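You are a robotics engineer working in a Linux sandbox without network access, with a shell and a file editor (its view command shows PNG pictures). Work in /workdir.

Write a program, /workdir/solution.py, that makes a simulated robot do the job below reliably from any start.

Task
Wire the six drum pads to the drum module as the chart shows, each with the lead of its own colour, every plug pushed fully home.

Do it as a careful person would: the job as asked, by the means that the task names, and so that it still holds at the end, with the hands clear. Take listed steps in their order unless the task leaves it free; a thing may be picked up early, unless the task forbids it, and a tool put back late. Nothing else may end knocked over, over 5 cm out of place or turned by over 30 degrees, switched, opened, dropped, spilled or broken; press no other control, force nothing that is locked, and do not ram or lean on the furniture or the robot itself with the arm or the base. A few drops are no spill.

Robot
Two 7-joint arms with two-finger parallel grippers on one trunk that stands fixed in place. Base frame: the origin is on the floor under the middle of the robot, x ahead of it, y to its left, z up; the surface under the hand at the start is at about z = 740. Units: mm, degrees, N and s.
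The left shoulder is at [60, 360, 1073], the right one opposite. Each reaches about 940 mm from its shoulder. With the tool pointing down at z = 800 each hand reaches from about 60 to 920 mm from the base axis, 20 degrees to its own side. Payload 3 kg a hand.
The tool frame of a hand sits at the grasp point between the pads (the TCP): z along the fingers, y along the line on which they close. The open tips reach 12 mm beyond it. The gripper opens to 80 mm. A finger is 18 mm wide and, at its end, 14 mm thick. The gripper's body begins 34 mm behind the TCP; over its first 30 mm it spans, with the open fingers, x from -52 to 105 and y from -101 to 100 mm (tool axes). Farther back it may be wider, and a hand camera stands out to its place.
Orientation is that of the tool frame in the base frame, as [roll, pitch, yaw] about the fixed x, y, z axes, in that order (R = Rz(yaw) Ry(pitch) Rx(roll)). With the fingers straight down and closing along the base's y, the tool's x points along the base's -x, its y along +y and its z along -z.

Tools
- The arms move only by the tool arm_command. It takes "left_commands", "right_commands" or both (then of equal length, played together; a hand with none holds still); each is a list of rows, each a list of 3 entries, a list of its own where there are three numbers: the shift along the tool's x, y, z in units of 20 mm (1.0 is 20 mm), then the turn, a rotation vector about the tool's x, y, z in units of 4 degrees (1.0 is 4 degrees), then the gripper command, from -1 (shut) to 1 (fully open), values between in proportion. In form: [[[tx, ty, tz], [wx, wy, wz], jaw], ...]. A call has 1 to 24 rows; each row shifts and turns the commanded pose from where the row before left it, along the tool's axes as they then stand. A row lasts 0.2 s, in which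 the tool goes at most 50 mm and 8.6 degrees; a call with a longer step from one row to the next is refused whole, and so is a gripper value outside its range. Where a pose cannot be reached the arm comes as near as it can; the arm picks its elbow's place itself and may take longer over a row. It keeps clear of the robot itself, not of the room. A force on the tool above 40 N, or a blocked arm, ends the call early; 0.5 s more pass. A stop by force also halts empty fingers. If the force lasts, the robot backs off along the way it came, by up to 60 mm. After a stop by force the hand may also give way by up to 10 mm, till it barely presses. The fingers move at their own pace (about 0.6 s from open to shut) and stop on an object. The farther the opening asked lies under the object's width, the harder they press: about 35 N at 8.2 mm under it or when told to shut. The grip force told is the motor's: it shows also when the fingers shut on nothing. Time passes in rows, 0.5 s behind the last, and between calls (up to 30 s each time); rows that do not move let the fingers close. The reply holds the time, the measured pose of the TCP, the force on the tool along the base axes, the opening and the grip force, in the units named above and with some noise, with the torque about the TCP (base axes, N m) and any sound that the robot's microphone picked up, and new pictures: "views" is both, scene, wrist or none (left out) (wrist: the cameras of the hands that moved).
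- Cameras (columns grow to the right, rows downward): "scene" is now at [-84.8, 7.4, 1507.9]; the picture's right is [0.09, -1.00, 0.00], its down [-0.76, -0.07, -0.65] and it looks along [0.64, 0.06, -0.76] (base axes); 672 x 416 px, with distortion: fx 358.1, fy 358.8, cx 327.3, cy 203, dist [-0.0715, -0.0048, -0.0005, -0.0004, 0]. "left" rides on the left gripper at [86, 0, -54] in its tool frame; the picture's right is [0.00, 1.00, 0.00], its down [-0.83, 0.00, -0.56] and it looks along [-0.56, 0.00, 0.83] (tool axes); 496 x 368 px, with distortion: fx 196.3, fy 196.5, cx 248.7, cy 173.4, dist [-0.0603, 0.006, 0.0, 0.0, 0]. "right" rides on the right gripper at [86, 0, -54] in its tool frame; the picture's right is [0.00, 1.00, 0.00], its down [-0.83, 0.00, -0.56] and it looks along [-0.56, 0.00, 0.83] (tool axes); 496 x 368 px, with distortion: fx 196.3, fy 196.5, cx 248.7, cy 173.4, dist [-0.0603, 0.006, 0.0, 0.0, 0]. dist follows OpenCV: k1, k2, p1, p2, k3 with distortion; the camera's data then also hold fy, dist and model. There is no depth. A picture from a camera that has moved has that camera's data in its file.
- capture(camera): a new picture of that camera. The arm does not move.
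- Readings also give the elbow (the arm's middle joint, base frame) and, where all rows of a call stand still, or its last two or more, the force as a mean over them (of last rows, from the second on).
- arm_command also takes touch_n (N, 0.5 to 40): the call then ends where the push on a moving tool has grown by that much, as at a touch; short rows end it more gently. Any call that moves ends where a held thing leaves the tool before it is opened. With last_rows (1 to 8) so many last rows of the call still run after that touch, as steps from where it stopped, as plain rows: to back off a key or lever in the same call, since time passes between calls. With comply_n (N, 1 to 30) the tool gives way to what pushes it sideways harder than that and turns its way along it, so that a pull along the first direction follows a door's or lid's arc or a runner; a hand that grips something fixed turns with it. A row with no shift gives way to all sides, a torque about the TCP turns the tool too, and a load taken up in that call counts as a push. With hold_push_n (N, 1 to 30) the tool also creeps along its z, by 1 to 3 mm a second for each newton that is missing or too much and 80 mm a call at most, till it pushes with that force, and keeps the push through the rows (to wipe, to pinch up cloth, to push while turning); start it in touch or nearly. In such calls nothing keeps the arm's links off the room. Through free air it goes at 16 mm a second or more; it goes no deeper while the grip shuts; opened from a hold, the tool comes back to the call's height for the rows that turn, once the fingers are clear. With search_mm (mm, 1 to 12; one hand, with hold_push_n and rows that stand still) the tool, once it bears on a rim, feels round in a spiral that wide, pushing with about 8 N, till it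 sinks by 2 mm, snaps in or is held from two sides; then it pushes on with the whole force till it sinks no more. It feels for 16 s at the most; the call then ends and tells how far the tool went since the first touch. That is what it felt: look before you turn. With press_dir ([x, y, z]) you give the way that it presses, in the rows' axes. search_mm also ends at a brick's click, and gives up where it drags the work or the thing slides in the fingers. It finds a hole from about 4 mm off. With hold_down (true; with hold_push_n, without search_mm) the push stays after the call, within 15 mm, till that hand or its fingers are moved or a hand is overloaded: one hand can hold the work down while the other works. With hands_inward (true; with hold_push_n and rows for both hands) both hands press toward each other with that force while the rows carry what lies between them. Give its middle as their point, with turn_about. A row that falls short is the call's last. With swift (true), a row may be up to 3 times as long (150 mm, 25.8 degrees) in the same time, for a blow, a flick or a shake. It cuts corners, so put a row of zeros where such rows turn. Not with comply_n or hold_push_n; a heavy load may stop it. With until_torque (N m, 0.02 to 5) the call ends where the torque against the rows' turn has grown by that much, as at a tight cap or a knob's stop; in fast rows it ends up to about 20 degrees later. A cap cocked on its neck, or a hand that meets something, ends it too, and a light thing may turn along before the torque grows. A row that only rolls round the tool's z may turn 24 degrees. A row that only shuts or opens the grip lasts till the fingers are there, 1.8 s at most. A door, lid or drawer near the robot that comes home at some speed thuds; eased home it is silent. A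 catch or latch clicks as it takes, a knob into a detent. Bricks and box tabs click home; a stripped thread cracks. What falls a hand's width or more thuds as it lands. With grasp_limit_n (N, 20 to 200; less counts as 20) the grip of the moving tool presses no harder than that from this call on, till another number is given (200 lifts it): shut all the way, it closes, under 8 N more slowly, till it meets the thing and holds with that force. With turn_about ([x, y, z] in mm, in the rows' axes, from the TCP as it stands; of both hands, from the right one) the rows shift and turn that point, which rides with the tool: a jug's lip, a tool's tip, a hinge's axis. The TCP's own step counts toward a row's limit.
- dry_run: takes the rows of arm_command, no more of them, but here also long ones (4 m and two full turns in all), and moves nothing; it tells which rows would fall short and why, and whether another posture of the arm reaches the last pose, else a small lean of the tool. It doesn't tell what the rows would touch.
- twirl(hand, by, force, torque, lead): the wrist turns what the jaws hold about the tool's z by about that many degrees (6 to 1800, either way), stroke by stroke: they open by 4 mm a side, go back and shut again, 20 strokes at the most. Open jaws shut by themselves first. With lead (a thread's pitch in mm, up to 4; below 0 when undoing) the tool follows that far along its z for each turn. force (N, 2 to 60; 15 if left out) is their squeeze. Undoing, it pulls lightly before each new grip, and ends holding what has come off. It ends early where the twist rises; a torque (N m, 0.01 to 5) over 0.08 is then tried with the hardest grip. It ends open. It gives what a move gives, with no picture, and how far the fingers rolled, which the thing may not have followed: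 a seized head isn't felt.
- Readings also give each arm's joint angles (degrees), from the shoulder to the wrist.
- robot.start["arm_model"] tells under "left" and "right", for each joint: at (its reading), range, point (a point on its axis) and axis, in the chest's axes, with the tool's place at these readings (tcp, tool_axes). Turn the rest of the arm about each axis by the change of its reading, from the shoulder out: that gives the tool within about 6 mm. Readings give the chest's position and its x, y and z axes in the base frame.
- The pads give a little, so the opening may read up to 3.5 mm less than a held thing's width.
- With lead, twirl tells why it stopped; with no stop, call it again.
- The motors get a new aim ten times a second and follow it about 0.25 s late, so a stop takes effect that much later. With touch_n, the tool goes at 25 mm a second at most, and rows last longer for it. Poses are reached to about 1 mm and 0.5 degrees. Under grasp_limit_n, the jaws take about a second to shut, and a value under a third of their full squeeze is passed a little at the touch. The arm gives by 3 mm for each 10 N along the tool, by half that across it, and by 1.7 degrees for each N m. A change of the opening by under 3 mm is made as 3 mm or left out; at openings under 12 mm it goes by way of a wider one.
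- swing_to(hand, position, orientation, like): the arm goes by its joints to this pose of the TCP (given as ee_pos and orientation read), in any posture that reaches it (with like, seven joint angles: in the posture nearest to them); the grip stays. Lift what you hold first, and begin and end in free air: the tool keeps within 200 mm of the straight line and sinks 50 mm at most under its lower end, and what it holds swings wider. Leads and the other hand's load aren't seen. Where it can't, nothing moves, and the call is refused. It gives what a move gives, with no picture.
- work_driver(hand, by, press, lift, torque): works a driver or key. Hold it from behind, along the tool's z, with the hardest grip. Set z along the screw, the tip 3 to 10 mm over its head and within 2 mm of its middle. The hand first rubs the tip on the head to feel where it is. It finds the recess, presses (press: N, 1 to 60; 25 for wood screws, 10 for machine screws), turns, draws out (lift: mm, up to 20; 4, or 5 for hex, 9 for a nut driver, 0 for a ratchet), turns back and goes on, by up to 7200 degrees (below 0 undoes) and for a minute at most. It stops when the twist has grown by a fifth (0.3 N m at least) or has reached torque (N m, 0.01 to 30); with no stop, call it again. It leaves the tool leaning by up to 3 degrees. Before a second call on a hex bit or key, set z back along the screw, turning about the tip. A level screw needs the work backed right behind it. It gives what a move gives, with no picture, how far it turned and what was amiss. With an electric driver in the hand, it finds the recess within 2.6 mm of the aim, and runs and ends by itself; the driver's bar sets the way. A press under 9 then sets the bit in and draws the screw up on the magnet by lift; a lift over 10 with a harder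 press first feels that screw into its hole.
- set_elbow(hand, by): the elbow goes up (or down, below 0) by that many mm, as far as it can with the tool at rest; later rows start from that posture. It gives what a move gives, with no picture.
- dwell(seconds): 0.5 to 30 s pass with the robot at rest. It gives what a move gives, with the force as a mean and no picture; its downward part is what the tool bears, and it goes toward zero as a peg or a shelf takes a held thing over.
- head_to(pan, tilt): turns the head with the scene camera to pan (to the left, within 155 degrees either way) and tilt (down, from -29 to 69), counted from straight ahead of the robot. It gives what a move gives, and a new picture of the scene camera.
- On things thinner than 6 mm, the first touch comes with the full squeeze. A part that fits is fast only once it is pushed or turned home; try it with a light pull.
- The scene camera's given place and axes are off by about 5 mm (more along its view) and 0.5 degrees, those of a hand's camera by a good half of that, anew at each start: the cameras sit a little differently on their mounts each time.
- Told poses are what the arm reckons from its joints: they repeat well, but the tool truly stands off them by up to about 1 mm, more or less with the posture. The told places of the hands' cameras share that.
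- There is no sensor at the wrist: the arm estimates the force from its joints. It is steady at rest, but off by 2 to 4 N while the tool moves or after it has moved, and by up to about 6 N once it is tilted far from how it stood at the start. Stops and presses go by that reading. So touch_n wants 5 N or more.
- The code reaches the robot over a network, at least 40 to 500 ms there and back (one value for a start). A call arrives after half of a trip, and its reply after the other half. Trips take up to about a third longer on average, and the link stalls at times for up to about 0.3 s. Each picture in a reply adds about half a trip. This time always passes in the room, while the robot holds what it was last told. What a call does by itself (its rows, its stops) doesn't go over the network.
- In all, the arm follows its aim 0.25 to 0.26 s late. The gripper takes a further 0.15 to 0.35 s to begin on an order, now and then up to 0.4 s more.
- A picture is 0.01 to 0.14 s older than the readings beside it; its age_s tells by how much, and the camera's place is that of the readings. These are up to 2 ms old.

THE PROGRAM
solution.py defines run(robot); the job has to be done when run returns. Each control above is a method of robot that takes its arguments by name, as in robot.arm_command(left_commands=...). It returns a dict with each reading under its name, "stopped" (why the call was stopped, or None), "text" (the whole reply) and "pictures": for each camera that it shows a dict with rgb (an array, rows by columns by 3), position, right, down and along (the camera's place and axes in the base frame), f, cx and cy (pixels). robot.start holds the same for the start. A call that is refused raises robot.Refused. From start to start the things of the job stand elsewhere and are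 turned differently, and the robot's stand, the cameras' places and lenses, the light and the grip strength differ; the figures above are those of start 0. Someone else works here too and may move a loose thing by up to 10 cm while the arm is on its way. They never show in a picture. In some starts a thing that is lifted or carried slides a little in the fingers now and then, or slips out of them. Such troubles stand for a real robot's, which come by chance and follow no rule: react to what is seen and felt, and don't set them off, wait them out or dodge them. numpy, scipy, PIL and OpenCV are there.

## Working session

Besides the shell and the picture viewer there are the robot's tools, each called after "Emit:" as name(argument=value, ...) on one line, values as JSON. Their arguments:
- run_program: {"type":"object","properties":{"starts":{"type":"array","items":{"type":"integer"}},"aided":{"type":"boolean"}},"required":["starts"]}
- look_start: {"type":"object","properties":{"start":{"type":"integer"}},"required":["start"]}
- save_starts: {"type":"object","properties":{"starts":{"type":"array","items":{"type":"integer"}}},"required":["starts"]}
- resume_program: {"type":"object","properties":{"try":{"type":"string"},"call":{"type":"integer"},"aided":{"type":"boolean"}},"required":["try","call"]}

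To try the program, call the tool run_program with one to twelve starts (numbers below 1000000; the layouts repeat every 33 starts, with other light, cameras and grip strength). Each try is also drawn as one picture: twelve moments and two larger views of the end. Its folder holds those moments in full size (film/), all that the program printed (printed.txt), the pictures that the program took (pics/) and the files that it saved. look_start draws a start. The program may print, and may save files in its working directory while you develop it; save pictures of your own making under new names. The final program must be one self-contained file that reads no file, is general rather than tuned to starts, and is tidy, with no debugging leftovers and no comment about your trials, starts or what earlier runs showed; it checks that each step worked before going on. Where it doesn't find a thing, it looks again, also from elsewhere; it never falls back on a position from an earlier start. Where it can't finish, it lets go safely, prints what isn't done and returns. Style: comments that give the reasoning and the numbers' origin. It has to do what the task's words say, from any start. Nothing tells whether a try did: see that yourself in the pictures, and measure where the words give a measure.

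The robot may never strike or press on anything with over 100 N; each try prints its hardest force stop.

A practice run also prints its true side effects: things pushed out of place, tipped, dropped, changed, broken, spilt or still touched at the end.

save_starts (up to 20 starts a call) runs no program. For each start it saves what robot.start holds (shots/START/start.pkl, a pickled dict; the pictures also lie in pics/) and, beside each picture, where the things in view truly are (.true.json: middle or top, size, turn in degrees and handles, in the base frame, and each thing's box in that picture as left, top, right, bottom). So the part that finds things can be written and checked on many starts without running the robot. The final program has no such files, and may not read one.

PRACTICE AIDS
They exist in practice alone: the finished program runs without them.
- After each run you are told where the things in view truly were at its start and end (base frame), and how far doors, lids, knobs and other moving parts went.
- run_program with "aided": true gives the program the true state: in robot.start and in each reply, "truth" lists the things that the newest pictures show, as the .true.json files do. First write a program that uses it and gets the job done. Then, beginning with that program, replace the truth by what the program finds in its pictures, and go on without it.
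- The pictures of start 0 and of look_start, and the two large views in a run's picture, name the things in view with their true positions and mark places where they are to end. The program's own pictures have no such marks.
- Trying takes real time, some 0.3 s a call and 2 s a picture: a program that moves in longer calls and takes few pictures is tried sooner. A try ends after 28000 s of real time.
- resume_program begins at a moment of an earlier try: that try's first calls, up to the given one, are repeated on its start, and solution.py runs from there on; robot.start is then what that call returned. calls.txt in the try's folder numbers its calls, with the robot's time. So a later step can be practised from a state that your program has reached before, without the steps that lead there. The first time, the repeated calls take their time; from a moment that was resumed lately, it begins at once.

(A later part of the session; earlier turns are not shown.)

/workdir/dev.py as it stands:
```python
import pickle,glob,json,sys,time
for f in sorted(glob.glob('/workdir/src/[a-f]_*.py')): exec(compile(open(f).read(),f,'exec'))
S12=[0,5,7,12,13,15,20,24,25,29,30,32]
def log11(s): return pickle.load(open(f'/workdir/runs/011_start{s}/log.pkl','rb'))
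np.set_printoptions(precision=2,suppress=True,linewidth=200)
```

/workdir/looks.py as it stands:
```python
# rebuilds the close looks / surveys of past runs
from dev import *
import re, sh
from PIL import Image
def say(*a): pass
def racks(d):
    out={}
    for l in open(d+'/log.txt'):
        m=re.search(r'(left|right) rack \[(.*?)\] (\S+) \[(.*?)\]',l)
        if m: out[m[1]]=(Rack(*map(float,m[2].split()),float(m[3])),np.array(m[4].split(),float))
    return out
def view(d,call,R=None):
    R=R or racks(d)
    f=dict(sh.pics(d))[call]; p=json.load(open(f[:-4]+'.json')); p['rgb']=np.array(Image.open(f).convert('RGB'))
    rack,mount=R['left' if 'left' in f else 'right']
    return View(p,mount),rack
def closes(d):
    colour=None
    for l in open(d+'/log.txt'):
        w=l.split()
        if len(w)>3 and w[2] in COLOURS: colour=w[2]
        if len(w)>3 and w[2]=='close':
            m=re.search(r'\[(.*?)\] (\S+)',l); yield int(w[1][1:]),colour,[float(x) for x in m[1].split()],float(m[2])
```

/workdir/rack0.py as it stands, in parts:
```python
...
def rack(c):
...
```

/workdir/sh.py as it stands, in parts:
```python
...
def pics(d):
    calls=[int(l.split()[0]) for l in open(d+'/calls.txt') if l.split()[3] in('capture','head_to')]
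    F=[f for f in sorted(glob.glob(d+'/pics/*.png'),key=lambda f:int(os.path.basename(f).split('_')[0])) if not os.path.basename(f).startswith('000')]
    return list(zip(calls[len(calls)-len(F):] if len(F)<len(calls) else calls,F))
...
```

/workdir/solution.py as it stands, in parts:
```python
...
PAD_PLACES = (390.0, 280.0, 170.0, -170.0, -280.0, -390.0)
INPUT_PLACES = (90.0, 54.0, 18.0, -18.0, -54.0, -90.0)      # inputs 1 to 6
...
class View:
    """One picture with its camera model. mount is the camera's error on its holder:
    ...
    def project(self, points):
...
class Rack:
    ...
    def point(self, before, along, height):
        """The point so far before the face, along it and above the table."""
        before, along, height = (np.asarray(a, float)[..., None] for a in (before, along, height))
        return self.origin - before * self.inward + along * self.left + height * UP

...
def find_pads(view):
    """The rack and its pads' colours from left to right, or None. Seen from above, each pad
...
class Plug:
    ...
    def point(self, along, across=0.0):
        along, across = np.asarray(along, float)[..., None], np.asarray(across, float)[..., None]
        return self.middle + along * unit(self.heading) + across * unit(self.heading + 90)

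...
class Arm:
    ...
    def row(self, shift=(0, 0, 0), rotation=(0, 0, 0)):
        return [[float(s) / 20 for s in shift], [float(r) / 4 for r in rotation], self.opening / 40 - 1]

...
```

```bash
cd /workdir && cat > orange.py <<'EOF'
# crops of every run's last close looks at the two orange sockets, unrolled on the plugs' level
from looks import *
ims=[]
def V(f,m=None):
    p=json.load(open(f[:-4]+'.json')); p['rgb']=np.array(Image.open(f).convert('RGB')); return View(p,m)
for d in sorted(glob.glob('runs/'+sys.argv[1])):
    P=sh.pics(d); rack=find_pads(V([f for n,f in P if 'scene' in f][-1]))[0]; row=[]
    for places in ((-18,-54,-90),(-280,-390)):
        want=rack.point(80,np.mean(INPUT_PLACES if len(places)==3 else PAD_PLACES[3:]),170)
        f=min([f for n,f in P[-6:]],key=lambda f:np.linalg.norm(V(f).place-want)); v=V(f)
        px=v.project(rack.point(16,places[1],36)).astype(int); im=np.pad(v.rgb,((60,60),(60,60),(0,0)))[px[1]+60-40:px[1]+60+40,px[0]+60-60:px[0]+60+60][::-1,::-1,::-1]
        row.append(cv2.resize(np.ascontiguousarray(im),None,fx=1.6,fy=1.6,interpolation=cv2.INTER_CUBIC))
    im=np.hstack(row); cv2.putText(im,d.split('start')[-1],(3,122),0,0.5,(0,0,255),2); ims.append(im)
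cv2.imwrite('v/a.png',np.vstack([np.hstack(ims[i:i+3]) for i in range(0,len(ims),3)]))
EOF
python orange.py '043_*'; cmp solution.py runs/043_start178/solution.py && echo same
```

```text
same
```

View /workdir/v/a.png

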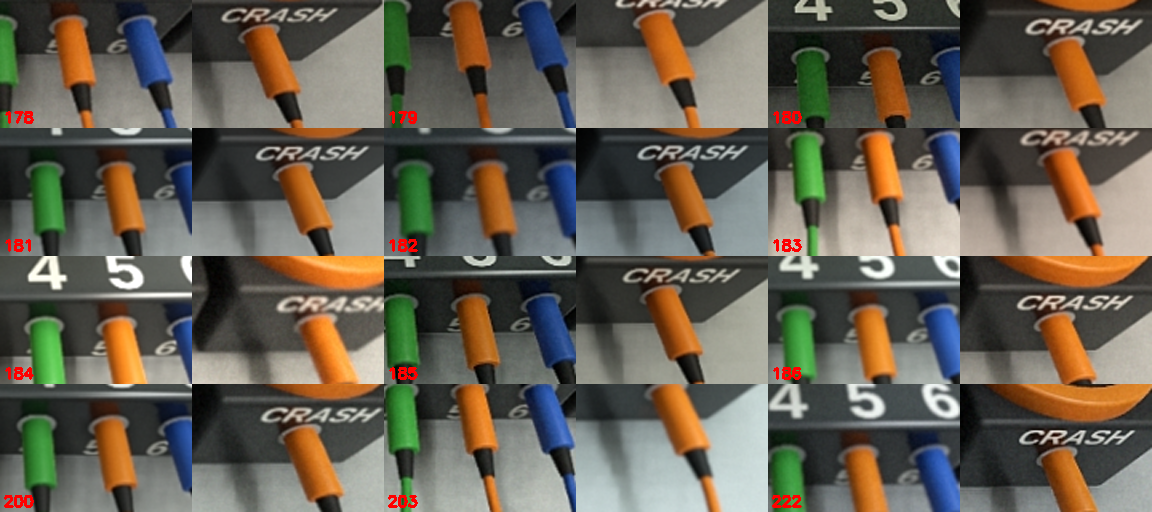

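```bash
cd /workdir && wc -l solution.py && md5sum solution.py && ls runs | tail -15 && for d in runs/043*; do echo "== $d"; ls $d | head -20; done | head -60
```

```text
1503 solution.py
0f3167beba385ec48cc5e8a392f85106  solution.py
040_start210
041_start170
042_start170
043_start178
043_start179
043_start180
043_start181
043_start182
043_start183
043_start184
043_start185
043_start186
043_start200
043_start203
043_start222
== runs/043_start178
calls.txt
film
film.png
pics
printed.txt
solution.py
== runs/043_start179
calls.txt
film
film.png
pics
printed.txt
solution.py
== runs/043_start180
calls.txt
film
film.png
pics
printed.txt
solution.py
== runs/043_start181
calls.txt
film
film.png
pics
printed.txt
solution.py
== runs/043_start182
calls.txt
film
film.png
pics
printed.txt
solution.py
== runs/043_start183
calls.txt
film
film.png
pics
printed.txt
solution.py
== runs/043_start184
calls.txt
film
film.png
pics
printed.txt
solution.py
== runs/043_start185
calls.txt
film
film.png
pics
printed.txt
solution.py
== runs/043_start186
calls.txt
film
film.png
```

```bash
cd /workdir && grep -nE "open\(|imwrite|imread|pickle|truth|np\.load|np\.save|start [0-9]+|runs?/|trial|TODO|debug" solution.py | head -20; echo ---; sed -n 1,60p solution.py
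```

```text
277:        trial = Rack(*x[:4])
281:            out.append((view.project(trial.socket(list(rings))) - list(rings.values())).ravel())
391:                trials = [Plug(best.colour, best.point(a * step, b * step), best.heading + 3 * c * step)
393:                for trial in trials:
394:                    trial.score = self.likeness(trial)
395:                top = max(trials, key=lambda trial: trial.score)
898:            trials = [Plug(self.wanted[place], rack.point(0, place, SOCKET_HEIGHT - 1.5) - out * unit(heading), heading)
900:            plug = top.refine(max(trials, key=top.likeness))
---
"""Wires six drum pads to the drum module, each with the lead of its own colour.

The head camera finds the row of pads and reads the chart; each hand camera is then
calibrated on the socket rings. Plug by plug, from the outer sockets inwards:

- A hand surveys the table, looks closely at the plug and chooses a grip that fits.
- Taken by its sides, the plug is felt into its socket and rocked in till it snaps.
- Taken by its ends, it is hung in the socket, taken again by its sides and pushed home.
- If it can't be taken as it lies, it is first lifted or raked into the open by its cable.

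A step that fails frees the hand and starts again from a fresh look. At the end the gap
under every plug is measured. Units are mm, degrees, N and s, in the base frame unless
said otherwise.
"""
from contextlib import suppress

import cv2
import numpy as np
from scipy import ndimage
from scipy.optimize import least_squares, linear_sum_assignment
from scipy.spatial.transform import Rotation

# Sizes of the equipment, measured in close pictures and by touch.
TABLE = 740.0                   # as the task gives it; each hand refines it by touch
TABLE_DEPTH = 300.0             # from the rack's face to the table's front edge
SOCKET_HEIGHT = 36.0            # socket axes above the table
RIM_HEIGHT, RIM_BACK = 72.0, 50.0   # a pad's coloured rim: above the table, behind the face
# Places along the front face, from the module's middle, positive to the left.
PAD_PLACES = (390.0, 280.0, 170.0, -170.0, -280.0, -390.0)
INPUT_PLACES = (90.0, 54.0, 18.0, -18.0, -54.0, -90.0)      # inputs 1 to 6
SOCKET_PLACES = PAD_PLACES + INPUT_PLACES
# A plug along its axis, from the barrel's middle: pin to +44, barrel +-16, boot to -26.
TIP, SHOULDER, BOOT_END = 44.0, 16.0, -26.0
BARREL_R, PIN_R, CABLE_R = 7.0, 3.2, 2.3
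CABLE_LENGTH = 590              # from boot to boot
COLOURS = ('red', 'white', 'green', 'yellow', 'blue', 'orange')
UP = np.array([0.0, 0.0, 1.0])


def unit(angle):
    """Level unit vector with this heading."""
    return np.array([np.cos(np.radians(angle)), np.sin(np.radians(angle)), 0.0])


def wrap(angle):
    return (angle + 180.0) % 360.0 - 180.0


def turn(axis, angle):
    return Rotation.from_euler(axis, angle, degrees=True).as_matrix()


class View:
    """One picture with its camera model. mount is the camera's error on its holder:
    a shift and a rotation vector, both in the camera's axes."""

    def __init__(self, picture, mount=None):
        self.rgb = picture['rgb']
        self.told_place = np.array(picture['position'], float)
        u, _, vt = np.linalg.svd(np.array([picture[k] for k in ('right', 'down', 'along')], float).T)
```

```bash
cd /workdir && md5sum runs/043_*/solution.py | awk '{print $1}' | sort | uniq -c; for d in runs/043_*; do echo "== $d"; cat $d/printed.txt | cut -c1-220 | head -20; done
```

```text
     12 0f3167beba385ec48cc5e8a392f85106
== runs/043_start178
All six pads are wired.
== runs/043_start179
All six pads are wired.
== runs/043_start180
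Setback: the fingers closed to 20 mm, which is not the barrel.
All six pads are wired.
== runs/043_start181
All six pads are wired.
== runs/043_start182
Setback: the plug did not snap home.
Setback: the plug did not snap home.
Setback: the blue plug is no longer there.
Setback: the fingers missed the cable.
All six pads are wired.
== runs/043_start183
All six pads are wired.
== runs/043_start184
All six pads are wired.
== runs/043_start185
Setback: the plug did not stay in its socket.
All six pads are wired.
== runs/043_start186
All six pads are wired.
== runs/043_start200
Setback: the plug did not stay in its socket.
All six pads are wired.
== runs/043_start203
All six pads are wired.
== runs/043_start222
All six pads are wired.
```

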